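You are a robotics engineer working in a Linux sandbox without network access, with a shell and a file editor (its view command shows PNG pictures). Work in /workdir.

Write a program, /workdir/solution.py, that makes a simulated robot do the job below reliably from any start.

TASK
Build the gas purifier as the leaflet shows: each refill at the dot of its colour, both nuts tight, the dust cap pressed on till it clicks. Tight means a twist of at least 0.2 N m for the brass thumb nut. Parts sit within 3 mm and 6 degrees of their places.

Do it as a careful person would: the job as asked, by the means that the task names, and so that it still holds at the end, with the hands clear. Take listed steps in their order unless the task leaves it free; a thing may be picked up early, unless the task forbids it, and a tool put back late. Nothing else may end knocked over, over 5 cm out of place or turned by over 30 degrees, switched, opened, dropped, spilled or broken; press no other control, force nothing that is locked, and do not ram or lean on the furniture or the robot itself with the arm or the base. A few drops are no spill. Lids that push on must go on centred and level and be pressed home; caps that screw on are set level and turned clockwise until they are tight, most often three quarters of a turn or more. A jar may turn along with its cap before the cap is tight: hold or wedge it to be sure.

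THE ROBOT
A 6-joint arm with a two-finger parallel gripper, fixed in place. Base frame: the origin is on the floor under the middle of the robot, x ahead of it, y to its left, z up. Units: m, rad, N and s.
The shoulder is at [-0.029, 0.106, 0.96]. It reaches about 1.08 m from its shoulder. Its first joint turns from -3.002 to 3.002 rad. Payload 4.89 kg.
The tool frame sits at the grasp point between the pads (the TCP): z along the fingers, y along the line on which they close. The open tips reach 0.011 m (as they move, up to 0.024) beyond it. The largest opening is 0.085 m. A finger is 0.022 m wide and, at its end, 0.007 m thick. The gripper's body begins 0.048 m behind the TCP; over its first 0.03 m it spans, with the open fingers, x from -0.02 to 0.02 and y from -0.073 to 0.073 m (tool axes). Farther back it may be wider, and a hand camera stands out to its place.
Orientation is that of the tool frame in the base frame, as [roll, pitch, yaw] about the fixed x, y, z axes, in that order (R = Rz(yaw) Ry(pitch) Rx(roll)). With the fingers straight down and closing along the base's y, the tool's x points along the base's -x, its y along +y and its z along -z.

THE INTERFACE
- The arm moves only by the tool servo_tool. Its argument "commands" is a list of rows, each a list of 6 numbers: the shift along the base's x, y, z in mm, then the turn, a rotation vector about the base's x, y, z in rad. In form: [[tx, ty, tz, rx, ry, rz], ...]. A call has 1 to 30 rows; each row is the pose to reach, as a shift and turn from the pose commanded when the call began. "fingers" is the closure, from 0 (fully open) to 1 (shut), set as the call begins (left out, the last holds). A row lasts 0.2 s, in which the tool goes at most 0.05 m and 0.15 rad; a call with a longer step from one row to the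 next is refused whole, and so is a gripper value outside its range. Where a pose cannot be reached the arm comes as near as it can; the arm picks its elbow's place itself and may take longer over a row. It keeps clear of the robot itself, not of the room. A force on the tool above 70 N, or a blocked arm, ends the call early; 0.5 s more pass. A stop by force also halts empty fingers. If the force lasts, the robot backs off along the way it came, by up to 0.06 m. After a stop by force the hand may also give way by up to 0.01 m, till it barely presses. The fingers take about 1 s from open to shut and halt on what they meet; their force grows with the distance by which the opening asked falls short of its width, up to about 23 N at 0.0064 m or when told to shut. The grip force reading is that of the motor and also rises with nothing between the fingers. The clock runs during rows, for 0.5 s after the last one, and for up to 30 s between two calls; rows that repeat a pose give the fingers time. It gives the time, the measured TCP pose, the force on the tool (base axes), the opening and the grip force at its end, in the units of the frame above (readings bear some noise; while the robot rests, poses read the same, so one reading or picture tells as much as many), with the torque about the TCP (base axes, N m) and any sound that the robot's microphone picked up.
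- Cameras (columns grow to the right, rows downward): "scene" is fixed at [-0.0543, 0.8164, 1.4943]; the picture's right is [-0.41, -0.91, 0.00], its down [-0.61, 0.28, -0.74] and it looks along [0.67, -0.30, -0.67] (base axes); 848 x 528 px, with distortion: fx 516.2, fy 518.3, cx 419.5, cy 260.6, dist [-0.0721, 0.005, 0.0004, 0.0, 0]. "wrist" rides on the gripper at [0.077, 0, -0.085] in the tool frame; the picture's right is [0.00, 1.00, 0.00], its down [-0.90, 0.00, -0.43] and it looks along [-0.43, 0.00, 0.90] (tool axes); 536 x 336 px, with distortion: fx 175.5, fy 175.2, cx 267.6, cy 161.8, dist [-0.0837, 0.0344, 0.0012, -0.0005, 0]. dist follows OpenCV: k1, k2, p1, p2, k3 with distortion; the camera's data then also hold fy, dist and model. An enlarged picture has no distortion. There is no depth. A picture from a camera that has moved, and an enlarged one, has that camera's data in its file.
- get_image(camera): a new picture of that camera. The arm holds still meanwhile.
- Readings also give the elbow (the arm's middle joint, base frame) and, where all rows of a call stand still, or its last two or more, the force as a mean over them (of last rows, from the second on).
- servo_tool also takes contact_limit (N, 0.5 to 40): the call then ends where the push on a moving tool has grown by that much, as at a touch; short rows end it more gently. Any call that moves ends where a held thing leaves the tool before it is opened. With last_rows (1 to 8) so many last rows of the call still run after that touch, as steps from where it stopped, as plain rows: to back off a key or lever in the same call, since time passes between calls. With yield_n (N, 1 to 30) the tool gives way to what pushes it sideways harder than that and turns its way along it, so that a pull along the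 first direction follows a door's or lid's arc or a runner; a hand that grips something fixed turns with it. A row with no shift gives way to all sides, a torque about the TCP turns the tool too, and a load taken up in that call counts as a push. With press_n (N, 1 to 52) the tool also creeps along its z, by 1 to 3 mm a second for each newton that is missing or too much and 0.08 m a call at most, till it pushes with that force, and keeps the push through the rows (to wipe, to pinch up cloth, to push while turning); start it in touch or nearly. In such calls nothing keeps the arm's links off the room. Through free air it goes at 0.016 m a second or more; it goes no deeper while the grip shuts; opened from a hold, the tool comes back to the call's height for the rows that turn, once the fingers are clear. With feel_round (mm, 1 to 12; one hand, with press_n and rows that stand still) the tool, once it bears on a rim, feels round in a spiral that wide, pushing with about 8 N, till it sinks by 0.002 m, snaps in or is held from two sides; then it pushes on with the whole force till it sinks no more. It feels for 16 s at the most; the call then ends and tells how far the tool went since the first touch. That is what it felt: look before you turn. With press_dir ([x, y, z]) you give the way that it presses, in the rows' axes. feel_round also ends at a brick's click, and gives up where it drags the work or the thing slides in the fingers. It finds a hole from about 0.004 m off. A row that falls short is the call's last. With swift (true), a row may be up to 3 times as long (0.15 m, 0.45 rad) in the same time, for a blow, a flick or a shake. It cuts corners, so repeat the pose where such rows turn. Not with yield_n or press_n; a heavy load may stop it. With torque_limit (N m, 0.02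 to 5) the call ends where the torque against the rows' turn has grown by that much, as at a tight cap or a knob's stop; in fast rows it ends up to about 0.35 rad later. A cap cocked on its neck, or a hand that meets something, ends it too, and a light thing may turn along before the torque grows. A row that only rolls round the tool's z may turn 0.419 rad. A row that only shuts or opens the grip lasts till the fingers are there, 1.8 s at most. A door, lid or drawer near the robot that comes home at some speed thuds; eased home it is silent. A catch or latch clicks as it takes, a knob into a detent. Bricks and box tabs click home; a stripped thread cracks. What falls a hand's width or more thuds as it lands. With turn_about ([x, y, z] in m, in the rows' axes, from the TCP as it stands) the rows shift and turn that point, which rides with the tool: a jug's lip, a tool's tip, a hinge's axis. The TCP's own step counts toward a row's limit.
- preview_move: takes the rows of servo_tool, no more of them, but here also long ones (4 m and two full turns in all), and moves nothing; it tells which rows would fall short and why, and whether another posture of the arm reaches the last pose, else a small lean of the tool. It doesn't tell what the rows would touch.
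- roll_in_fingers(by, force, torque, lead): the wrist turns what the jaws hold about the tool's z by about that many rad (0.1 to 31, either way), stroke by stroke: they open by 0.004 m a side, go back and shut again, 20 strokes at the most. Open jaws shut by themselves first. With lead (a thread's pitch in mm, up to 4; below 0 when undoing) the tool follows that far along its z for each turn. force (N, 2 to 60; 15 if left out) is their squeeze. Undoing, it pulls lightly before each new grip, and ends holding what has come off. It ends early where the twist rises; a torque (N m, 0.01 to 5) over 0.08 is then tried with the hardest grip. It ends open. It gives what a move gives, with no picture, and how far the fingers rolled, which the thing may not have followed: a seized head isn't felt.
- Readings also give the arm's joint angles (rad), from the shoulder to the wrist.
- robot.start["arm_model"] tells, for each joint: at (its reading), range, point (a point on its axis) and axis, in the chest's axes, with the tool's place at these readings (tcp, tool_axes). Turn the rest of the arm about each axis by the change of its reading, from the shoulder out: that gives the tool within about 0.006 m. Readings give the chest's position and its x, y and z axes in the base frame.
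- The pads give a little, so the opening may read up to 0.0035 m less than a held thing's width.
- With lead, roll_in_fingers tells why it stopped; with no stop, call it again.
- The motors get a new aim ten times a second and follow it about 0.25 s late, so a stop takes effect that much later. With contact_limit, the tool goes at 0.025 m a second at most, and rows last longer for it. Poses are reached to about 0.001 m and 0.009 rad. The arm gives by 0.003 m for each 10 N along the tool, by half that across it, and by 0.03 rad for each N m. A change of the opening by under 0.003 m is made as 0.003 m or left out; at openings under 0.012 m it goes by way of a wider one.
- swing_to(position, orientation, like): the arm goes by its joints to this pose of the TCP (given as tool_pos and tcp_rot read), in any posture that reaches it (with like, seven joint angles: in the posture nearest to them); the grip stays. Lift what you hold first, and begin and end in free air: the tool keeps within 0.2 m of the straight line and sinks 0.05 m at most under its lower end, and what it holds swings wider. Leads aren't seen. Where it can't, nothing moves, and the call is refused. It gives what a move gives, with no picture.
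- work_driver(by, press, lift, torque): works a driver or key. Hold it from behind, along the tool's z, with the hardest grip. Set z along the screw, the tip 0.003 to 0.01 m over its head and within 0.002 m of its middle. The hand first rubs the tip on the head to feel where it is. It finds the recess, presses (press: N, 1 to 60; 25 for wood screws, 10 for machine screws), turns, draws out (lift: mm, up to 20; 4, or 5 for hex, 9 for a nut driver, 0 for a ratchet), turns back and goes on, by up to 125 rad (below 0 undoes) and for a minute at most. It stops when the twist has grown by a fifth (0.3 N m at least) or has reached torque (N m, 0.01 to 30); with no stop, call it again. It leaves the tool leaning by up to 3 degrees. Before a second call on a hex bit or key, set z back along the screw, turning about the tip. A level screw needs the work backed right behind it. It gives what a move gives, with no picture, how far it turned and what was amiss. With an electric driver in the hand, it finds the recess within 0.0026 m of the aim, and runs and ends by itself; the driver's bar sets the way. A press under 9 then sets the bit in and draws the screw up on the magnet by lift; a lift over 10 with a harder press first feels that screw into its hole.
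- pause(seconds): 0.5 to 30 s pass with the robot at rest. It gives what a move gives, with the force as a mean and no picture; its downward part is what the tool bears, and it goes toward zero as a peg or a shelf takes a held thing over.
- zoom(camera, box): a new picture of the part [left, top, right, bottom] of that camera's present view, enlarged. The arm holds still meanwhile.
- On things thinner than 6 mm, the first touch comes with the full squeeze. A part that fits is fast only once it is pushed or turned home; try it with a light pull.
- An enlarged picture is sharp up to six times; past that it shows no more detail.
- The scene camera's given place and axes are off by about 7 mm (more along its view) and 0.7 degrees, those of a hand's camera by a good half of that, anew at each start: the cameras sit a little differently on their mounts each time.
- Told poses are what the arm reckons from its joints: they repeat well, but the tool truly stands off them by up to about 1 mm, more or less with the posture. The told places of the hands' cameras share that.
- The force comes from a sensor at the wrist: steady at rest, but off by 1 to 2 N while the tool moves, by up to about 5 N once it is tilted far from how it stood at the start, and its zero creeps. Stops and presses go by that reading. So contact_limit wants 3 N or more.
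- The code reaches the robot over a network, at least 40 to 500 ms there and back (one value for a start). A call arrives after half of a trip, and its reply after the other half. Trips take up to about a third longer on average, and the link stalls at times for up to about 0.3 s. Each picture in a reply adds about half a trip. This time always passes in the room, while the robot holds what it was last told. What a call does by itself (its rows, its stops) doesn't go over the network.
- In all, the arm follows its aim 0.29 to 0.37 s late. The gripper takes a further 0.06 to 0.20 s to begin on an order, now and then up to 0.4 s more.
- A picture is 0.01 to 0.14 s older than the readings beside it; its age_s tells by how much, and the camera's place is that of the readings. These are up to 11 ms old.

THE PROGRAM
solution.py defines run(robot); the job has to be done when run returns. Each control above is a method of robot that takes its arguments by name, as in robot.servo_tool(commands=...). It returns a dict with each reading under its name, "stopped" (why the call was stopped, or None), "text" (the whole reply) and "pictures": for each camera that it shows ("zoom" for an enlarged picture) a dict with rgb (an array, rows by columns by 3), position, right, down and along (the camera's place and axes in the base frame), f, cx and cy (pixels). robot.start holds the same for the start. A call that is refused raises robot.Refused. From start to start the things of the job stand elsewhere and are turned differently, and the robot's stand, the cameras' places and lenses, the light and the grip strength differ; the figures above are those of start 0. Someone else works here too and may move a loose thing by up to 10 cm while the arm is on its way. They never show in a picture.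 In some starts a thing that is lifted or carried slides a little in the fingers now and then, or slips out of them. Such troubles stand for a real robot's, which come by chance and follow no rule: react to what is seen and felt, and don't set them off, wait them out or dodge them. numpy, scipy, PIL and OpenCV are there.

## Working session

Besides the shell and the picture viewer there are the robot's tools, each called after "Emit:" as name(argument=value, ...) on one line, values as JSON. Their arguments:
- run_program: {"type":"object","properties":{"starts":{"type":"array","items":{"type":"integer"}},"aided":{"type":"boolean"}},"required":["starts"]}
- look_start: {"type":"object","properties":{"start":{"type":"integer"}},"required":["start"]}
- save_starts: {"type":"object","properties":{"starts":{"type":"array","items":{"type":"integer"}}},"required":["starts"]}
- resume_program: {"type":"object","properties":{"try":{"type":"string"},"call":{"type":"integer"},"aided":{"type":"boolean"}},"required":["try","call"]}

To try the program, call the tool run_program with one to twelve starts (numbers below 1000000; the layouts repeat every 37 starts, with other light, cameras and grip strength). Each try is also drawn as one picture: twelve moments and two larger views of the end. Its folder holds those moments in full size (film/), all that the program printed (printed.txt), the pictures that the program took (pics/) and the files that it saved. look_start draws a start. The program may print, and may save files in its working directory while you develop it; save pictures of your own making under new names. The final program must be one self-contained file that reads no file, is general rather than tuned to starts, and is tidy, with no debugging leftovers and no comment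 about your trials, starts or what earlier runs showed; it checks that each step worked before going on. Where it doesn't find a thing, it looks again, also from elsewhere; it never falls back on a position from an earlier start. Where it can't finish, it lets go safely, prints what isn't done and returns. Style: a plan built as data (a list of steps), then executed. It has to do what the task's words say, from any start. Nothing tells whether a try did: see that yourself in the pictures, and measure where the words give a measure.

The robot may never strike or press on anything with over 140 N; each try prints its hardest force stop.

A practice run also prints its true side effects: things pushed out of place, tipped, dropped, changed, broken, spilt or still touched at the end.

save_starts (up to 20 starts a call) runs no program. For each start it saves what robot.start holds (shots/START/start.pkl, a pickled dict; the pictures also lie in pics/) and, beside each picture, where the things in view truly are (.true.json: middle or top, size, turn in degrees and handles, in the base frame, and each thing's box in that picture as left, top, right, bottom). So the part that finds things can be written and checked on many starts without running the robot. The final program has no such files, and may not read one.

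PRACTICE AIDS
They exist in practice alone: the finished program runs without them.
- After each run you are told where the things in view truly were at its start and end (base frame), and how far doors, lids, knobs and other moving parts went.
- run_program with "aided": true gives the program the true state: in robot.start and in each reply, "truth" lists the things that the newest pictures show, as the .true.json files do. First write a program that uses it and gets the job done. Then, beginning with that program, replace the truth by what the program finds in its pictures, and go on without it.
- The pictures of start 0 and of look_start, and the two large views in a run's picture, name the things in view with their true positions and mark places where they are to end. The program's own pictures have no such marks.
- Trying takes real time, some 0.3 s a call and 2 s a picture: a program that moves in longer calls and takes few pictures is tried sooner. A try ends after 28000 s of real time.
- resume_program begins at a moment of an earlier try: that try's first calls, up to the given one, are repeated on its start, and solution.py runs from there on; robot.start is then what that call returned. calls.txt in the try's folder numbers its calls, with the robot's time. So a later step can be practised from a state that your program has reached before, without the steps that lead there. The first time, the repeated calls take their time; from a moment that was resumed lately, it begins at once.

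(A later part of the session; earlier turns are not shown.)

```bash
cd /workdir; cat src/dev_x.py; cat src/10_geometry.py src/20_things.py src/30_arm.py
```

```text
def snap(B,tag,pts):
    log(tag,B.arm.opening/MM,B.arm.force,view=B.wrist.shoot(padded(pts,.02))); log(tag+'S',view=B.scene.shoot(padded(pts,.04)))
def _let_go(B):
    part, B.load = B.load, None
    part.pose = B.arm.tool @ inverse(B.grip)
    snap(B,'before',part.corners); B.arm.set_fingers(open_width(part.kind)); snap(B,'open',part.corners)
    B.back_off(); snap(B,'off',part.corners); B.bench.put_first(part); return part
Builder.let_go=_let_go
def ringtest(B,variants):
    A=B.arm; ring=B.locate(RING,0); c=B.bench.best_carry(ring,top_grips(RING),[ring.pose]); ring.pose=c.taken; B.hover(ring,c.grip); home=ring.pose.copy()
    for W,L,pace in variants:
        tool=home@c.grip@frame(.006*Z); B.touch_down(tool,5,.004); low=A.tool
        A.set_fingers(W*MM); o0,f0=A.opening,A.reply['grasp_force']
        s=A.move(shifted(low,L*MM*Z),shift=pace*MM,rest=2); o1,f1=A.opening,A.squeeze()
        s2=A.move(shifted(low,.02*Z),shift=.004); o2,f2=A.opening,A.squeeze(); up=A.tool
        pts=padded(apply(shifted(home,.02*Z),RING.corners),.015); v=B.wrist.shoot(pts)
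        log('lift',(W,L,pace),np.array([o0,o1,o2])/MM,np.array([f0,f1,f2]),s and 'LEFT',s2 and 'LEFT2',view=v)
        side=turned(shifted(up,.03*Z-.04*unit((up[:3,3]-A.linkage.root)*[1,1,0])),turn(.5*Z),up[:3,3])
        s=A.move(side,up,side,up,side,up); v=B.wrist.shoot(pts); log('shaken',A.opening/MM,A.squeeze(),s and 'LEFT',view=v)
        s=A.move(shifted(low,.0005*Z),shift=.002,contact_limit=4); log('back',(A.tool-low)[2,3]/MM,A.opening/MM,A.reply['grasp_force'],s and s[:40])
        A.set_fingers(.05); B.go(shifted(low,.03*Z)); v=B.wrist.shoot(padded(apply(home,RING.corners),.012)); T=Thing(RING,home)
        sh=fit([v],[T],[Freedom(T,(.003,.003,.0003,0,0,0),T.middle)],.003); log('home',sh,(T.pose-home)[:3,3]/MM,view=v,things=[T])
        if sh<.55 or norm((T.pose-home)[:3,3])>.002: break
    ring.built_in=True
def run(robot):
    import traceback
    B=ROBOT[0]=Builder(Counted(robot,robot.start))
    try:
        B.survey()
        V=[(35.5,5.5,1),(37,5.5,1),(35.5,5.5,3),(37,5.5,3)]
        for k in range(3): log('RING',k); ringtest(B,V[k:]+V[:k])
        for k in (6,9): log('STEP',k); B.fetch(PLAN[k],0); B.bring(PLAN[k]); PLAN[k].action(B,PLAN[k])
    except Exception as e:
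        traceback.print_exc(); log('ERROR',repr(e))
    dump(B.robot)
"""Builds the gas purifier in the order of its leaflet.

The job is a list of steps (PLAN). For each step the part is found with the cameras, gripped,
measured in the fingers, set in place by sight and touch, and checked there.
"""
from dataclasses import dataclass, field
from functools import cached_property, lru_cache

import cv2
import numpy as np
from scipy import ndimage
from scipy.spatial import KDTree
from scipy.spatial.transform import Rotation

MM = 0.001
DEG = np.pi / 180
X, Y, Z = np.eye(3)


class Trouble(Exception):
    """An action did not go as it should."""


# ---------------------------------------------------------------------------------------------
# Geometry
# ---------------------------------------------------------------------------------------------

def norm(v):
    return np.sqrt((v * v).sum(-1))


def unit(v):
    return v / (norm(v)[..., None] + 1e-12)


def cross(a, b):
    return a[..., [1, 2, 0]] * b[..., [2, 0, 1]] - a[..., [2, 0, 1]] * b[..., [1, 2, 0]]


def wrap(angle):
    return (angle + np.pi) % (2 * np.pi) - np.pi


def heading(angle):
    return np.array([np.cos(angle), np.sin(angle), 0.0])


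def bearing(v):
    return np.arctan2(v[1], v[0])


def angle_between(a, b):
    return np.arctan2(norm(cross(a, b)), a @ b)


def turn(vector):
    return cv2.Rodrigues(np.asarray(vector, float))[0]


def turn_vector(matrix):
    return Rotation.from_matrix(matrix).as_rotvec()


def swing(a, b):
    """The least turn that takes the direction a to b."""
    axis = cross(a, b)
    if norm(axis) < 1e-9:
        axis = cross(a, X if abs(a[0]) < 0.9 else Y)
    return turn(unit(axis) * angle_between(a, b))


def frame(origin=(0, 0, 0), axes=np.eye(3)):
    pose = np.eye(4)
    pose[:3, :3], pose[:3, 3] = axes, origin
    return pose


def axes_from(x, z):
    x = unit(x - z * (x @ z))
    return np.stack([x, cross(z, x), z], 1)


def inverse(pose):
    return frame(-pose[:3, 3] @ pose[:3, :3], pose[:3, :3].T)


def apply(pose, points):
    return np.asarray(points) @ pose[:3, :3].T + pose[:3, 3]


def shifted(pose, by):
    return frame(pose[:3, 3] + by, pose[:3, :3])


def turned(pose, rotation, about):
    return frame(about + rotation @ (pose[:3, 3] - about), rotation @ pose[:3, :3])


def circle(centre, radius, count=None):
    """Points and tangents of a circle about the z axis."""
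    angle = np.linspace(0, 2 * np.pi, count or int(np.clip(radius / (0.3 * MM), 16, 60)), False)
    cos, sin = np.cos(angle), np.sin(angle)
    return centre + radius * np.stack([cos, sin, 0 * cos], 1), np.stack([-sin, cos, 0 * cos], 1)


def line(start, end):
    """Points and tangents of a straight line."""
    count = int(np.clip(norm(end - start) / (2 * MM), 2, 40))
    points = start + ((np.arange(count) + 0.5) / count)[:, None] * (end - start)
    return points, np.tile(unit(end - start), (count, 1))


def slab(start, step, half):
    """Where the rays start + t * step enter and leave the range from -half to half."""
    step = np.where(np.abs(step) < 1e-9, 1e-9, step)
    a, b = (-half - start) / step, (half - start) / step
    return np.minimum(a, b), np.maximum(a, b)


class Box:
    """A box, given by its ranges in mm, turned about its middle."""

    def __init__(self, x, y, z, rotation=(0, 0, 0)):
        ranges = np.array([x, y, z]) * MM
        self.pose = frame(ranges.mean(1), turn(rotation))
        self.half = np.abs(ranges[:, 1] - ranges[:, 0]) / 2
        self.back = inverse(self.pose)
        self.corners = apply(self.pose, (np.indices((2, 2, 2)).reshape(3, 8).T * 2 - 1) * self.half)

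    def distance(self, points):
        out = np.abs(apply(self.back, points)) - self.half
        return norm(np.maximum(out, 0)) + np.minimum(out.max(-1), 0)

    def blocks(self, points, eye, margin):
        start = apply(self.back, points)
        enter, leave = slab(start, apply(self.back, eye) - start, self.half + margin)
        return np.minimum(leave.min(-1), 1) > np.maximum(enter.max(-1), 0)

    def edges(self, eye):
        return [line(self.corners[a], self.corners[a | bit])
                for a in range(8) for bit in (1, 2, 4) if not a & bit]

    def skin(self, spacing):
        grids = [np.linspace(-h, h, int(np.ceil(2 * h / spacing)) + 1) for h in self.half]
        points = np.stack(np.meshgrid(*grids), -1).reshape(-1, 3)
        return apply(self.pose, points[np.isclose(np.abs(points), self.half).any(1)])


class Tube:
    """An upright cylinder, with a bore or without; sizes in mm."""

    def __init__(self, radius, z, at=(0, 0), bore=0):
        self.radius, self.bore = radius * MM, bore * MM
        self.middle = np.array([*at, (z[0] + z[1]) / 2]) * MM
        self.half = (z[1] - z[0]) / 2 * MM
        self.corners = np.concatenate([circle(self.middle + s * self.half * Z, self.radius, 16)[0]
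                                       for s in (-1, 1)])

    def distance(self, points):
        local = points - self.middle
        out = np.stack([norm(local[..., :2]) - self.radius, np.abs(local[..., 2]) - self.half], -1)
        return norm(np.maximum(out, 0)) + np.minimum(out.max(-1), 0)

    def blocks(self, points, eye, margin):
        start, step = points - self.middle, eye - points
        speed = (step[:, :2] ** 2).sum(1) + 1e-12
        nearest = -(start[:, :2] * step[:, :2]).sum(1) / speed
        miss = norm(start[:, :2] + nearest[:, None] * step[:, :2])

        def within(radius):
            width = np.sqrt(np.maximum(radius ** 2 - miss ** 2, 0) / speed)
            return nearest - width, nearest + width

        enter, leave = slab(start[:, 2], step[:, 2], self.half + margin)
        near, far = within(self.radius + margin)
        enter, leave = np.maximum(np.maximum(enter, near), 0), np.minimum(np.minimum(leave, far), 1)
        near, far = within(max(self.bore - margin, 0) if self.bore else 0)
        return (leave > enter) & ((enter < near) | (leave > far))

    def edges(self, eye):
        ends = [self.middle - self.half * Z, self.middle + self.half * Z]
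        found = [circle(end, r) for end in ends for r in (self.radius, self.bore) if r]
        level = (eye - self.middle) * [1, 1, 0]
        if norm(level) > 1.05 * self.radius:
            for side in (-1, 1):
                angle = bearing(level) + side * np.arccos(self.radius / norm(level))
                found.append(line(*(end + self.radius * heading(angle) for end in ends)))
        return found

    def skin(self, spacing):
        heights = np.linspace(-self.half, self.half, int(np.ceil(2 * self.half / spacing)) + 1)
        count = int(2 * np.pi * self.radius / spacing) + 6
        return np.concatenate([circle(self.middle + z * Z, self.radius, count)[0] for z in heights])



# ---------------------------------------------------------------------------------------------
# The things on the bench
# ---------------------------------------------------------------------------------------------

def ramp(value, low, high):
    return np.clip((value - low) / (high - low), 0, 1)


def hue(angle, spread, weakest, strongest=9):
    """A rule that rates a pixel by the angle and the strength of its redness and blueness."""
    def rule(light, red, blue):
        off, strength = np.abs(wrap(np.arctan2(blue, red) - angle * DEG)) / DEG, np.hypot(red, blue)
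        return (ramp(off, 1.3 * spread, 0.7 * spread) * ramp(strength, 0.7 * weakest, 1.3 * weakest)
                * ramp(strength, 1.15 * strongest, 0.85 * strongest))
    return rule


BLUE, GREEN, TEAL, RED = hue(122, 22, 0.35), hue(215, 20, 0.33), hue(170, 18, 0.35), hue(-6, 18, 0.35)
BRONZE, BRASS, YELLOW = hue(-45, 28, 0.09, 0.42), hue(-70, 16, 0.36, 0.92), hue(-82, 12, 0.82)


def black_tint(light, red, blue):
    return ramp(light, -0.8, -1.15) * ramp(np.hypot(red, blue - 0.07), 0.25, 0.12)


def glass_tint(light, red, blue):
    return ramp(-red - 0.55 * blue, 0.025, 0.075) * ramp(np.hypot(red, blue), 0.3, 0.2)


def steel_tint(light, red, blue):
    return ramp(light, -0.8, -0.4) * ramp(blue, 0.015, 0.045) * ramp(np.hypot(red, blue), 0.2, 0.13)




@dataclass(frozen=True)
class Hold:
    """How a part is gripped from above, in mm and degrees."""
    width: float
    pinch: float            # the height on its axis that lies between the pads
    bite: float             # how far the fingertips reach past that
    tilt: float             # how far the hand may lean
    top: float              # the height at which the fingertips feel its top,
    gap: float = 13         # with this opening between them


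@dataclass(eq=False)
class Kind:
    """A sort of thing. Its frame has the origin under its middle and z upward, as it is built in."""
    name: str
    solids: list
    hold: Hold = None
    tint: object = None
    body: tuple = None      # radius and range of the cylinder that bears the tint, in mm
    skirt: float = 0        # how far the thing goes on below that cylinder, in mm
    drawn: list = None
    marks: list = ()
    channels: np.ndarray = field(default_factory=lambda: np.eye(3) / np.sqrt(3))
    clear: bool = False
    either_end: bool = False
    round: bool = True

    @cached_property
    def corners(self):
        return np.concatenate([solid.corners for solid in self.solids])

    @cached_property
    def middle(self):
        return (self.corners.min(0) + self.corners.max(0)) / 2

    @cached_property
    def extent(self):
        return norm(self.corners - self.middle).max()

    @cached_property
    def height(self):
        return self.corners[:, 2].max()

    @cached_property
    def axis(self):
        return Z if self.round else X

    @cached_property
    def centre(self):
        """The middle of the tinted body."""
        return self.middle + (np.mean(self.body[1:]) * MM - self.middle @ self.axis) * self.axis

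    @cached_property
    def skin(self):
        return np.concatenate([solid.skin(5 * MM) for solid in self.solids])

    def distance(self, points):
        return np.min([solid.distance(points) for solid in self.solids], 0)

    def edges(self, eye):
        solids = self.solids if self.drawn is None else self.drawn
        return [edge for solid in solids for edge in solid.edges(eye)] + list(self.marks)


@dataclass(eq=False)
class Thing:
    kind: Kind
    pose: np.ndarray
    built_in: bool = False

    @property
    def middle(self):
        return apply(self.pose, self.kind.middle)

    @property
    def corners(self):
        return apply(self.pose, self.kind.corners)

    @property
    def upright(self):
        return (abs(self.pose[2, 2]) if self.kind.either_end else self.pose[2, 2]) > 0.85

    def near_line(self, other, eye):
        ray = unit(other.middle - eye)
        return norm(cross(self.middle - eye, ray)) < self.kind.extent + other.kind.extent


def rim(x, y, z, radius):
    return circle(np.array([x, y, z]) * MM, radius * MM, 40)


PLATE, BOSS_TOP, SPIGOT_TOP, STUD_TOP = 26, 40, 61, 175
COLUMNS, ROW, PORT = (-60, 0, 60), 34, (92, 2)
DOTS = np.array([(x, 0, PLATE) for x in COLUMNS]) * MM
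POSTS = [solid for x in (-108, 108)
         for solid in (Tube(6, (PLATE, 146), (x, ROW)), Tube(3, (146, STUD_TOP), (x, ROW)))]
BOSSES = [solid for x in COLUMNS for solid in (Tube(13.7, (PLATE, BOSS_TOP - 2), (x, ROW)),
                                               Tube(4, (BOSS_TOP - 2, SPIGOT_TOP), (x, ROW)))]
BASE = Kind("base", [Box((-124, 124), (-12, 74), (0, PLATE)), Tube(6, (PLATE, 42), PORT),
                     Box((-141, -124), (24, 38), (5, 19)), *POSTS, *BOSSES],
            drawn=[], marks=[rim(x, 0, PLATE, 6.75) for x in COLUMNS], round=False)

CAP = Kind("dust cap", [Tube(7.5, (0, 15))], Hold(15, 10, 5, 15, 15, 0), YELLOW, (7.5, 0, 16))
RING = Kind("seal ring", [Tube(20, (0, 5), bore=14.5)], Hold(39.5, 2.5, 0.7, 0, 5, 31), RED, (20, 0, 5), either_end=True)
FRIT = Kind("frit", [Tube(12.4, (0, 9), bore=4.2)], Hold(24.5, 5, 3.5, 5, 9), BRONZE, (12.4, 0, 9),
            drawn=[Tube(12.4, (0.8, 8.2), bore=4.2)], either_end=True)
REFILLS = [Kind(f"{colour} refill", [Tube(12, (0, 69)), Tube(10, (69, 72))], Hold(24, 58, 12, 15, 72), tint, (12, 14, 72), 14,
                drawn=[Tube(12, (0, 14)), Tube(12, (14, 68.7))], marks=[rim(0, 0, 72, 10)])
           for colour, tint in (("blue", BLUE), ("green", GREEN), ("black", black_tint))]
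SLEEVE = Kind("sleeve", [Tube(18, (0, 102.5), bore=15)], Hold(35.5, 88, 12, 15, 102, 28), glass_tint, (18, 0, 102.5),
              drawn=[Tube(18, (0.8, 101.7), bore=15.3)], channels=np.array([(0.4, 0.4, 0.4), (-2.2, 3.4, -1.2)]).T,
              clear=True, either_end=True)
HEAD = Kind("sleeve head", [Tube(14, (0, 8)), Tube(18, (8, 20)), Tube(2, (20, 28))], Hold(35.5, 14, 4, 5, 20),
            steel_tint, (18, 8, 20), 3, drawn=[Tube(18, (8, 20))])
BAR = Kind("clamp bar", [Box((-122, 122), (-15, 15), (0, 12))], Hold(30, 6, 4, 0, 12), TEAL, (15, -122, 122),
           marks=[rim(x, 0, 12, 3.5 if abs(x) > 100 else 5) for x in (-108, *COLUMNS, 108)], round=False)
NUT = Kind("thumb nut", [Tube(6, (0, 4)), Tube(14, (4, 14), bore=3.3)], Hold(28, 9, 4, 0, 14), BRASS, (14, 4, 14),
           drawn=[Tube(14, (4, 14), bore=3.3)])

# ---------------------------------------------------------------------------------------------
# The arm and the hand
# ---------------------------------------------------------------------------------------------

FULL_OPENING = 85 * MM
FINGER_STEP = FULL_OPENING / 255
ROW_SHIFT, ROW_TURN = 48 * MM, 0.145
LINK_RADIUS = 48 * MM
FINGERS_AND_PALM = 11


def fingertip(opening):
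    """How far the fingertips reach beyond the TCP."""
    return np.sqrt((57.15 * MM) ** 2 - (opening / 2 - 5.2 * MM) ** 2) - 32.4 * MM


def link(start, end, half_width):
    """A finger's link between two (y, z) points, in mm."""
    start, end = np.array(start), np.array(end)
    (y, z), half = (start + end) / 2, norm(end - start) / 2 + 4
    return Box((-half_width, half_width), (y - half, y + half), (z - 6, z + 6),
               bearing(end - start) * X)


@lru_cache(None)
def hand_solids(opening_mm):
    """The hand in the tool frame: fingers and palm first, then the body and the camera."""
    half, tip = opening_mm / 2, fingertip(opening_mm * MM) / MM
    knuckle_y, knuckle_z = (np.interp(opening_mm, (0, 38, 85), v)
                            for v in ((57, 62, 63.5), (-65, -75, -89)))
    solids = []
    for s in (-1, 1):
        solids += [Box((-11, 11), (s * half, s * (half + 7)), (tip - 38, tip)),
                   Box((-8, 8), (s * (half + 7), s * (half + 13.5)), (tip - 45, tip - 6)),
                   link((s * (half + 7.5), tip - 44), (s * (half + 26), tip - 50), 14),
                   link((s * (half + 26), tip - 50), (s * knuckle_y, knuckle_z), 14),
                   link((s * 12.7, -79), (s * (half + 7.5), tip - 44), 19)]
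    return solids + [Box((-15, 15), (-42, 42), (-103, -50)),
                     Tube(38, (-190, -103)),
                     Box((-55, -31), (-15, 15), (-123, -85)),
                     Box((34, 74), (-6, 6), (-121, -110), -25 * DEG * Y),
                     Box((68, 94), (-14, 14), (-114, -87), -25 * DEG * Y)]


@lru_cache(None)
def hand_corners(opening_mm):
    return np.concatenate([solid.corners for solid in hand_solids(opening_mm)])


class Linkage:
    """The arm's inverse kinematics, in the elbow-up posture in which it starts."""

    def __init__(self, start):
        model = start["arm_model"]
        point, across = np.array(model["point"]), np.array(model["axis"][1])

        def gap(a, b):
            return norm(cross(b - a, across))

        self.root = point[0] + start["chest position"]
        self.upper, self.fore = gap(point[1], point[3]), gap(point[3], point[4])
        self.offset, self.wrist = (point[5] - point[0]) @ across, abs((point[6] - point[5]) @ model["axis"][5])
        self.hand = abs((model["tcp"] - point[5]) @ model["axis"][6])
        self.roll_limit = model["range"][6][1] - 0.1

    def solve(self, tool):
        """(first joint, last joint, points along the arm), or None where the pose is out of reach."""
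        x, z = tool[:3, 0], tool[:3, 2]
        centre = tool[:3, 3] - self.hand * z - self.root
        if norm(centre[:2]) < 0.27:
            return None
        first = bearing(centre) - np.arcsin(self.offset / norm(centre[:2]))
        out, across = heading(first), heading(first + np.pi / 2)
        if abs(z @ across) > 0.9:
            return None
        pivot = unit(cross(z, across))
        wrist = centre - self.wrist * pivot - self.offset * across
        span = norm(wrist)
        last = np.arctan2(-x @ cross(z, pivot), -x @ pivot)
        if not 0.25 < span < self.upper + self.fore - 12 * MM or abs(last) > self.roll_limit:
            return None
        lean = np.arctan2(wrist @ out, wrist[2]) - np.arccos(
            (self.upper ** 2 + span ** 2 - self.fore ** 2) / (2 * self.upper * span))
        elbow = self.upper * (np.sin(lean) * out + np.cos(lean) * Z)
        knee = wrist + self.offset * across
        bones = [(elbow, wrist), (wrist - 0.02 * across, knee), (knee - 0.02 * pivot, centre),
                 (centre - 0.02 * z, centre + 0.03 * z)]
        points = [a + (b - a) * np.arange(count + 1)[:, None] / count for (a, b), count in zip(bones, (16, 6, 5, 2))]
        return first, last, np.concatenate(points) + self.root

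    def blend(self, start, end):
        """The straight way between two poses, as a function; the wrist keeps within its range."""
        leans = [swing(-Z, pose[:3, 2]) for pose in (start, end)]
        spins = [bearing(lean.T @ pose[:3, 0]) for lean, pose in zip(leans, (start, end))]
        spin = wrap(spins[1] - spins[0])
        a, b = self.solve(start), self.solve(end)
        if a and b:
            spin += 2 * np.pi * np.round((b[0] - a[0] - b[1] + a[1] - spin) / (2 * np.pi))
        lean_a, lean_b = (turn_vector(lean) for lean in leans)

        def at(s):
            axes = turn(lean_a + s * (lean_b - lean_a)) @ axes_from(heading(spins[0] + s * spin), -Z)
            return frame(start[:3, 3] + s * (end[:3, 3] - start[:3, 3]), axes)

        return at, norm(end[:3, 3] - start[:3, 3]), np.hypot(spin, norm(lean_b - lean_a)) * 1.05

    def rows(self, way, shift=ROW_SHIFT, rotation=ROW_TURN):
        """Poses along a list of waypoints, a row's length apart at most."""
        poses = []
        for start, end in zip(way, way[1:]):
            at, length, angle = self.blend(start, end)
            count = int(np.ceil(max(length / shift, angle / rotation) - 1e-6))
            poses += [at(k / count) for k in range(1, count + 1)]
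        return poses or way[-1:]


class Arm:
    """Moves the robot and keeps its latest readings."""

    def __init__(self, robot):
        self.robot = robot
        self.linkage = Linkage(robot.start)
        self.clicks = 0
        self.read(robot.start)

    def read(self, reply):
        self.reply = reply
        self.tool = frame(reply["tool_pos"], Rotation.from_euler("xyz", reply["tcp_rot"]).as_matrix())
        self.opening = reply["opening"]
        self.force, self.torque = np.array(reply["contact_force"]), np.array(reply["torque"])
        sounds = " ".join(text for text in reply["text"].splitlines() if text.startswith("heard"))
        self.clicks += "snap" in sounds or "click" in sounds
        log("heard", sounds, only=bool(sounds))
        return reply["stopped"]

    def run_rows(self, poses, opening=None, **options):
        """Goes through the poses; returns why it stopped early, or None."""
        if opening is not None:
            options["fingers"] = float(np.clip(1 - opening / FULL_OPENING, 0, 1))
        origin = self.tool
        for first in range(0, len(poses), 30):
            batch = poses[first:first + 30]
            commands = [[*((pose - origin)[:3, 3] / MM).tolist(),
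                         *turn_vector(pose[:3, :3] @ origin[:3, :3].T).tolist()] for pose in batch]
            stopped = self.read(self.robot.servo_tool(commands=commands, **options))
            if stopped:
                return stopped
            origin = batch[-1]
        return None

    def move(self, *way, shift=ROW_SHIFT, rest=1, **options):
        poses = self.linkage.rows([self.tool, *way], shift)
        return self.run_rows(poses + poses[-1:] * rest, **options)

    def press(self, force, rows=6, circling=0.0, **options):
        """Pushes straight down with that force, on the spot or going round in a circle of that radius."""
        poses = [shifted(self.tool, circling * heading(k * np.pi / 4)) for k in range(rows)] + [self.tool] * 2
        return self.run_rows(poses, press_n=force, press_dir=[0, 0, -1], **options)

    def set_fingers(self, opening):
        return self.run_rows([self.tool], opening)

    def squeeze(self):
        """The grip force, as the mean of three readings."""
        forces = [self.reply["grasp_force"]]
        for _ in range(2):
            self.read(self.robot.pause(seconds=0.5))
            forces.append(self.reply["grasp_force"])
        return np.mean(forces)
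```

```bash
cd /workdir; cat src/70_handler.py src/75_builder.py src/80_plan.py
```

```text
# ---------------------------------------------------------------------------------------------
# Taking parts up and setting them down
# ---------------------------------------------------------------------------------------------

class Handler(Scout):
    """Takes loose parts up, keeps track of them in the fingers, and sets them down."""

    def __init__(self, robot):
        super().__init__(robot)
        self.first_grip = None

    def touch_down(self, tool, force=4, pace=2.5 * MM):
        """Moves toward the pose till something resists; returns how far short of it the hand has stayed."""
        stopped = self.arm.move(tool, shift=pace, contact_limit=force)
        if stopped and "left the tool" in stopped:
            raise Trouble(stopped)
        return norm((tool - self.arm.tool)[:3, 3]) if stopped else 0.0

    def back_off(self, distance=45 * MM):
        self.arm.move(self.arm.tool @ frame(-distance * Z), shift=15 * MM)

    def hover(self, part, grip):
        """Brings the open fingers before the part, and makes sure of it in a last picture."""
        kind, opening, tool = part.kind, open_width(part.kind), part.pose @ grip
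        depth = min(fingertip(opening) - apply(inverse(tool), part.corners)[:, 2].min(), 30 * MM)
        self.travel(tool @ frame(-(depth + 20 * MM) * Z), opening)
        view, seen = self.wrist.shoot(padded(part.corners, 10 * MM)), Thing(kind, part.pose)
        swivel = 0 if kind.round and abs(part.pose[2, 2]) > 0.99 else 0.03
        freedom = Freedom(seen, (3 * MM, 3 * MM, 0.5 * MM, 0, 0, swivel), seen.middle)
        share = fit([view], [seen], [freedom], 3 * MM, [thing for thing in self.bench.things if thing is not part])
        log("hover", share, rate(seen, [view]), (seen.middle - part.middle) / MM, view=view, things=[seen])
        if share < 0.3 or rate(seen, [view]) < 0.2:
            raise Trouble(f"the {kind.name} is not where it was seen")
        part.pose = seen.pose
        self.go(part.pose @ grip @ frame(-(depth + 3 * MM) * Z), rest=0)

    def pick(self, part, carry):
        part.pose = carry.taken
        self.hover(part, carry.grip)
        extra = 6 * MM * (part.kind is RING)
        short = self.touch_down(part.pose @ carry.grip @ frame(extra * Z), 5, 4 * MM)
        log("down", short / MM)
        if short:
            self.arm.move(shifted(self.arm.tool, 1.5 * MM * Z))
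        if short > 3.5 * MM + extra:
            raise Trouble(f"the fingers met something on their way to the {part.kind.name}")
        if part.kind is RING:
            return self.lift_ring(part)
        self.arm.set_fingers(0)
        log("grip", self.arm.opening / MM, self.arm.reply["grasp_force"], self.arm.force)
        if abs(self.arm.opening - part.kind.hold.width * MM) > 2 * MM:
            raise Trouble(f"the fingers did not close on the {part.kind.name}")
        self.take_hold(part)
        self.go(shifted(self.arm.tool, 20 * MM * Z), shift=8 * MM, rest=0)

    def take_hold(self, part):
        """Notes the grip; the shutting pads have set the part square between them."""
        local = Thing(part.kind, inverse(self.arm.tool) @ part.pose)
        axis = local.pose[:3, :3] @ part.kind.axis
        local.pose = turned(local.pose, swing(axis, unit(axis * [1, 0, 1])), local.middle)
        self.load, self.grip = part, inverse(shifted(local.pose, -local.middle * Y))
        self.first_grip = self.grip

    def grip_lightly(self, opening):
        """Shuts the fingers till they barely squeeze, trying this opening first; returns the one that did it."""
        slack = False
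        for _ in range(7):
            self.arm.set_fingers(opening + 5 * MM)
            self.arm.run_rows([self.arm.tool] * 2, opening)
            force = self.arm.squeeze()
            log("light", opening / MM, self.arm.opening / MM, force)
            if 0.35 < force < (3.2 if slack else 1.8):
                return opening
            slack = force < 1
            opening += 0.6 * FINGER_STEP * (-1 if slack else 1)
        raise Trouble("the fingers find no light grip on the seal ring")

    def lift_ring(self, ring):
        """Takes a ring up in a grip so light that it stays round, and sees that it has come along."""
        self.arm.set_fingers(35 * MM)
        log("firm", self.arm.opening / MM, self.arm.reply["grasp_force"])
        opening, low = self.arm.opening - 0.5 * MM if self.arm.opening > 37 * MM else 39 * MM, self.arm.tool
        for _ in range(4):
            opening = self.grip_lightly(opening)
            self.take_hold(ring)
            depth = self.load_depth()
            self.arm.move(shifted(low, 12 * MM * Z), shift=2 * MM)
            seen = self.measure_load()
            log("lift", depth / MM, self.load_depth() / MM, self.arm.reply["grasp_force"])
            if seen and self.load_depth() > depth / 2:
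                return
            self.arm.move(shifted(low, np.clip(depth - self.load_depth(), 0, 12 * MM) * Z), shift=3 * MM, contact_limit=4)
            self.arm.set_fingers(open_width(RING))
            self.load = None
            self.touch_down(low)
        raise Trouble("the seal ring does not come up")

    def load_depth(self):
        """How far the fingertips reach past the middle of the held part."""
        return fingertip(self.arm.opening) - apply(inverse(self.grip), self.load.kind.middle)[2]

    def holding(self):
        return bool(self.load) and self.arm.opening > (self.load.kind.hold.width - 4) * MM

    def measure_load(self):
        """Finds how the part sits in the fingers, where it may have slid or swung; tells whether it is seen."""
        if not self.holding():
            raise Trouble(f"the {self.load.kind.name} has slipped out")
        kind, tool = self.load.kind, self.arm.tool
        taken, axes = Thing(kind, tool @ inverse(self.first_grip)), tool[:3, :3]
        view = self.wrist.shoot(padded(np.r_[taken.corners, taken.corners - 10 * MM * Z], 5 * MM))
        pads = apply(tool, (fingertip(self.arm.opening) - 5 * MM) * Z)

        def attempt(slide, angle):
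            part = Thing(kind, shifted(turned(taken.pose, turn(angle * axes[:, 1]), pads), -slide * Z))
            shifts = (0.7 * MM, 0.7 * MM, 2 * MM) if slide else (1.5 * MM, 0.7 * MM, 0.5 * MM)
            turns = (0.03, 0.08, 0) if kind is RING else (0.005, 0.04 if angle else 0.01, 0.005)
            share = fit([view], [part], [Freedom(part, shifts + turns, pads, axes, axes)], 2 * MM)
            return share - 0.03 * bool(slide) - 3 * slide - 0.4 * abs(angle), part.pose

        tries = [attempt(slide * MM, 0) for slide in range(0, 16, 3)]
        if max(share for share, _ in tries) < 0.45:
            tries += [attempt(slide * MM, angle * DEG) for slide in (0, 4, 8) for angle in (5, -5, 10, -10, 17, -17)]
        share, pose = max(tries, key=lambda pair: pair[0])
        log("load", share, np.array([t[0] for t in tries[:6]]), (Thing(kind, pose).middle - taken.middle) @ axes / MM, turn_vector(pose[:3, :3] @ taken.pose[:3, :3].T) @ axes / DEG, self.arm.opening / MM, view=view, things=[Thing(kind, pose)])
        if kind is RING:        # it swings freely between the pads, and levels itself on its seat
            pose = shifted(taken.pose, apply(pose, kind.middle) - taken.middle)
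        if share > 0.25:
            self.grip = inverse(pose) @ tool
        return share > 0.25

    def let_go(self):
        part, self.load = self.load, None
        part.pose = self.arm.tool @ inverse(self.grip)
        self.arm.set_fingers(open_width(part.kind))
        self.back_off()
        self.bench.put_first(part)
        return part

    def set_down(self, place):
        """Leaves the held part in that pose, lowering it till it touches."""
        self.travel(shifted(place, 30 * MM * Z) @ self.grip)
        self.measure_load()
        self.go(shifted(place, 12 * MM * Z) @ self.grip, shift=10 * MM)
        short = self.touch_down(shifted(place, -6 * MM * Z) @ self.grip, 3)
        log("set", short / MM)
        self.let_go()

    def empty_hand(self):
        """Sets a part that is still held down on a bare spot, and takes the hand clear; tells whether one has fallen."""
        part = self.load
        if self.holding():
            self.arm.move(shifted(self.arm.tool, 40 * MM * Z), shift=10 * MM)
            obstacles = self.bench.obstacles(part)
            for tilt in 0, 90:
                place, _ = self.bench.easiest(part, self.bench.free_places(part, tilt), self.grip, obstacles)
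                if place is not None:
                    self.set_down(place)
                    return False
            self.touch_down(shifted(self.arm.tool, (self.bench.top - self.arm.tool[2, 3]) * Z), 3, 5 * MM)
            self.let_go()
            return True
        self.load = None
        self.arm.set_fingers(min(self.arm.opening + 2 * PLAY, FULL_OPENING))
        self.back_off()
        return part is not None


# ---------------------------------------------------------------------------------------------
# Building the parts in
# ---------------------------------------------------------------------------------------------

ATTEMPTS = 7
SEATED = 2.5                # mm that a part may stand over its seat
TWIST = 0.28                # N m on each nut


@dataclass(frozen=True)
class Step:
    """A part, its seat on the base in mm, and the way in which it goes on."""
    title: str
    kind: Kind
    seat: tuple
    entry: float            # the height at which it first meets what it goes on
    action: object


class Builder(Handler):
    """Carries out the steps. Heights are those of a part's underside over the bench top, in mm."""

    def __init__(self, robot):
        super().__init__(robot)
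        self.seat = None        # the held part's pose on the base

    def carry_out(self, step):
        doubts = 0
        for _ in range(ATTEMPTS):
            try:
                self.fetch(step, doubts)
                self.bring(step)
                return step.action(self, step)
            except (Trouble, self.robot.Refused) as trouble:
                print(f"{step.title}: {trouble}")
                log("TROUBLE", trouble)
                doubts = max(doubts + 1, 2 * self.empty_hand())
        raise Trouble(f"{ATTEMPTS} attempts have failed")

    def seats(self, step):
        return spins(step.kind, self.base.pose @ frame(np.array(step.seat) * MM))

    def blindness(self, tool):
        """The cost of a hand whose camera stands away from the base's dots."""
        return 1.5 * (1 + tool[:3, 0] @ self.base.pose[:3, 1])

    def fetch(self, step, doubts):
        """Takes a part up in a grip with which it can go on; one that lies badly is first stood on a bare spot."""
        for _ in range(4):
            part, doubts = self.locate(step.kind, doubts), 0
            carry = self.bench.best_carry(part, top_grips(part.kind), self.seats(step), self.blindness)
            log("carry", carry and (carry.cost, round(np.arcsin(carry.grip[0, 2]) / DEG), round(bearing((inverse(self.base.pose) @ carry.left @ carry.grip)[:3, 0]) / DEG)))
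            if carry:
                self.seat = inverse(self.base.pose) @ carry.left
                return self.pick(part, carry)
            carry = self.bench.way_round(part)
            log("stage", carry and (carry.cost, round(np.arcsin(carry.grip[0, 2]) / DEG), [round(np.arccos(-(p @ carry.grip)[2, 2]) / DEG) for p in (carry.taken, carry.left)], carry.left[2, 2], np.round(carry.left[:3, 3] / MM)))
            if not carry:
                break
            self.pick(part, carry)
            self.set_down(carry.left)
        self.bench.put_last(part)
        raise Trouble(f"there is no room to grip the {part.kind.name}")

    def hand_at(self, height):
        """The tool's pose with the held part over its seat."""
        return self.base.pose @ shifted(self.seat, (height * MM - self.seat[2, 3]) * Z) @ self.grip

    def height(self):
        return (inverse(self.base.pose) @ self.arm.tool @ inverse(self.grip))[2, 3] / MM

    def bring(self, step):
        """Carries the part high over its seat, and turns the hand as the base now needs it."""
        high = max(CARRY_HEIGHT / MM, step.entry + 30)
        self.travel(shifted(self.hand_at(high), -40 * MM * self.base.pose[:3, 1]))
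        self.follow_base()
        if not self.measure_load() and step.kind is RING:
            self.arm.set_fingers(0)
            raise Trouble("the seal ring has slipped out")
        grip = self.first_grip if step.kind is RING else self.grip
        seat, _ = self.bench.easiest(self.load, self.seats(step), grip @ frame(-6 * MM * (step.kind is RING) * Z), self.bench.obstacles(self.load), liking=self.blindness)
        if seat is None:
            raise Trouble("there is no room for the hand at the seat")
        self.seat = inverse(self.base.pose) @ seat
        self.travel(self.hand_at(high))

    def line_up(self, height):
        """Holds the part at that height and right over its seat, by a close look at both."""
        self.go(self.hand_at(height + 8), shift=25 * MM)
        self.measure_load()
        self.see_base()
        self.go(self.hand_at(height), shift=4 * MM)
        log("lined", (inverse(self.base.pose @ frame(self.seat[:3, 3])) @ self.arm.tool @ inverse(self.grip))[:3, 3] / MM)

    def lower(self, height):
        """Lowers the part toward that height till it bears on something; returns how far over it it has stayed."""
        self.touch_down(shifted(self.arm.tool, (height - 4 - self.height()) * MM * Z))
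        log("lower", (inverse(self.base.pose @ frame(self.seat[:3, 3])) @ self.arm.tool @ inverse(self.grip))[:3, 3] / MM, self.arm.force, self.arm.torque)
        return self.height() - height

    def insert(self, step, height):
        """Lowers the part onto what it goes on, down to that height; where it meets a rim, it feels for the hole."""
        for _ in range(3):
            self.line_up(step.entry + 3)
            if self.lower(height) < SEATED:
                return
            self.arm.press(8, feel_round=2.5)
            log("feel", self.arm.reply["text"].split("chest axes")[1][50:])
            if self.lower(height) < SEATED:
                return
        if self.height() > step.entry - 4:
            raise Trouble(f"the {step.kind.name} does not go on")

    def leave(self):
        """Lets the part go on its seat."""
        part = self.let_go()
        part.pose, part.built_in = self.base.pose @ self.seat, True
        return part

    def feel_top(self, part, tool):
        """How far the part stands over its seat, as the fingertips feel its top from that pose."""
        self.go(shifted(tool, 20 * MM * Z), opening=part.kind.hold.gap * MM, rest=3)
        self.touch_down(shifted(tool, -6 * MM * Z), 4, 4 * MM)
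        log("top", (self.arm.tool[2, 3] - tool[2, 3]) / MM, self.arm.force)
        return (self.arm.tool[2, 3] - tool[2, 3]) / MM

    def tamp(self, part, force=8):
        """Feels whether the part sits on its seat, and pushes it down where it stands proud."""
        kind, here = part.kind, self.arm.tool
        gap = kind.hold.gap * MM
        tool = frame(apply(part.pose, kind.hold.top * MM * Z) - fingertip(gap) * here[:3, 2], here[:3, :3])
        tool = shifted(tool, min(11 * MM, kind.hold.width * MM / 2) * np.tan(angle_between(-Z, here[:3, 2])) * Z)
        proud = self.feel_top(part, tool)
        for circling in 1, 2:
            if proud > SEATED:
                self.arm.press(force, 10, circling * MM)
                proud = self.feel_top(part, tool)
        self.go(shifted(tool, 30 * MM * Z))
        if abs(proud) > SEATED + 1:
            part.pose, part.built_in = shifted(part.pose, max(proud, 0) * MM / 2 * Z), False
            raise Trouble(f"the top of the {kind.name} is {proud:+.0f} mm off")

    def lay_on(self, step):
        self.insert(step, step.seat[2])
        self.tamp(self.leave())

    def press_on(self, step):
        """Presses the cap on till it clicks."""
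        clicks = self.arm.clicks
        self.insert(step, step.entry - 2)
        for force, options in (14, {}), (19, {}), (19, {"feel_round": 2}):
            if self.arm.clicks == clicks:
                self.arm.press(force, **options)
                log("press", self.height(), self.arm.force)
        if self.arm.clicks == clicks and self.height() > step.entry - 4:
            raise Trouble("the dust cap does not go on")
        part = self.leave()
        if self.arm.clicks == clicks:
            self.tamp(part, 26)

    def slip_on(self, step):
        """Slips a ring over the spigot, where it bears a firm grip, and on round the boss."""
        self.line_up(SPIGOT_TOP + 3)
        self.lower(SPIGOT_TOP - 6)
        self.arm.set_fingers(33 * MM)
        log("round", self.arm.opening / MM)
        for circling in 1, 2, 2:
            if not self.holding():
                break
            self.line_up(BOSS_TOP + 3)
            lowest = PLATE + max(self.load_depth() / MM, 2.5) + 2
            if self.lower(lowest) > 1 and self.height() > BOSS_TOP - 5:
                self.arm.press(3, 10, circling * MM)
                self.lower(lowest)
            if self.height() < BOSS_TOP - 4:
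                break
        self.tamp(self.leave())

    def screw_on(self, step):
        """Sets a nut on its stud and turns it till it is tight."""
        self.line_up(step.entry + 3)
        self.lower(step.seat[2])
        for _ in range(6):
            self.arm.read(self.robot.roll_in_fingers(by=31, lead=1.0, torque=TWIST))
            log("roll", self.height(), self.arm.reply["stopped"], self.arm.reply["text"].split("chest axes")[1][50:], self.arm.torque)
            if "twist" in self.arm.reply["text"]:
                break
        self.tamp(self.leave())

    def withdraw(self):
        """Leaves the hand empty and well clear of everything."""
        if self.load:
            self.empty_hand()
        self.arm.move(shifted(self.arm.tool, 0.08 * Z))


# ---------------------------------------------------------------------------------------------
# The plan
# ---------------------------------------------------------------------------------------------

STATIONS = tuple(zip(("blue", "green", "black"), COLUMNS, REFILLS))
PLAN = [
    Step("dust cap on the port", CAP, (*PORT, 31), 42, Builder.press_on),
    *(Step(f"seal ring at the {colour} dot", RING, (x, ROW, 26.5), BOSS_TOP, Builder.slip_on)
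      for colour, x, _ in STATIONS),
    *(Step(f"frit at the {colour} dot", FRIT, (x, ROW, 40.5), SPIGOT_TOP, Builder.lay_on)
      for colour, x, _ in STATIONS),
    *(Step(f"{refill.name} at its dot", refill, (x, ROW, 49.5), SPIGOT_TOP, Builder.lay_on)
      for _, x, refill in STATIONS),
    *(Step(f"sleeve at the {colour} dot", SLEEVE, (x, ROW, 31.5), 122, Builder.lay_on)
      for colour, x, _ in STATIONS),
    *(Step(f"sleeve head at the {colour} dot", HEAD, (x, ROW, 127), 134, Builder.lay_on)
      for colour, x, _ in STATIONS),
    Step("clamp bar over the studs", BAR, (0, ROW, 147), STUD_TOP, Builder.lay_on),
    *(Step(f"thumb nut at the {colour} end", NUT, (x, ROW, 159), STUD_TOP, Builder.screw_on)
      for colour, x in (("blue", -108), ("black", 108))),
]
```

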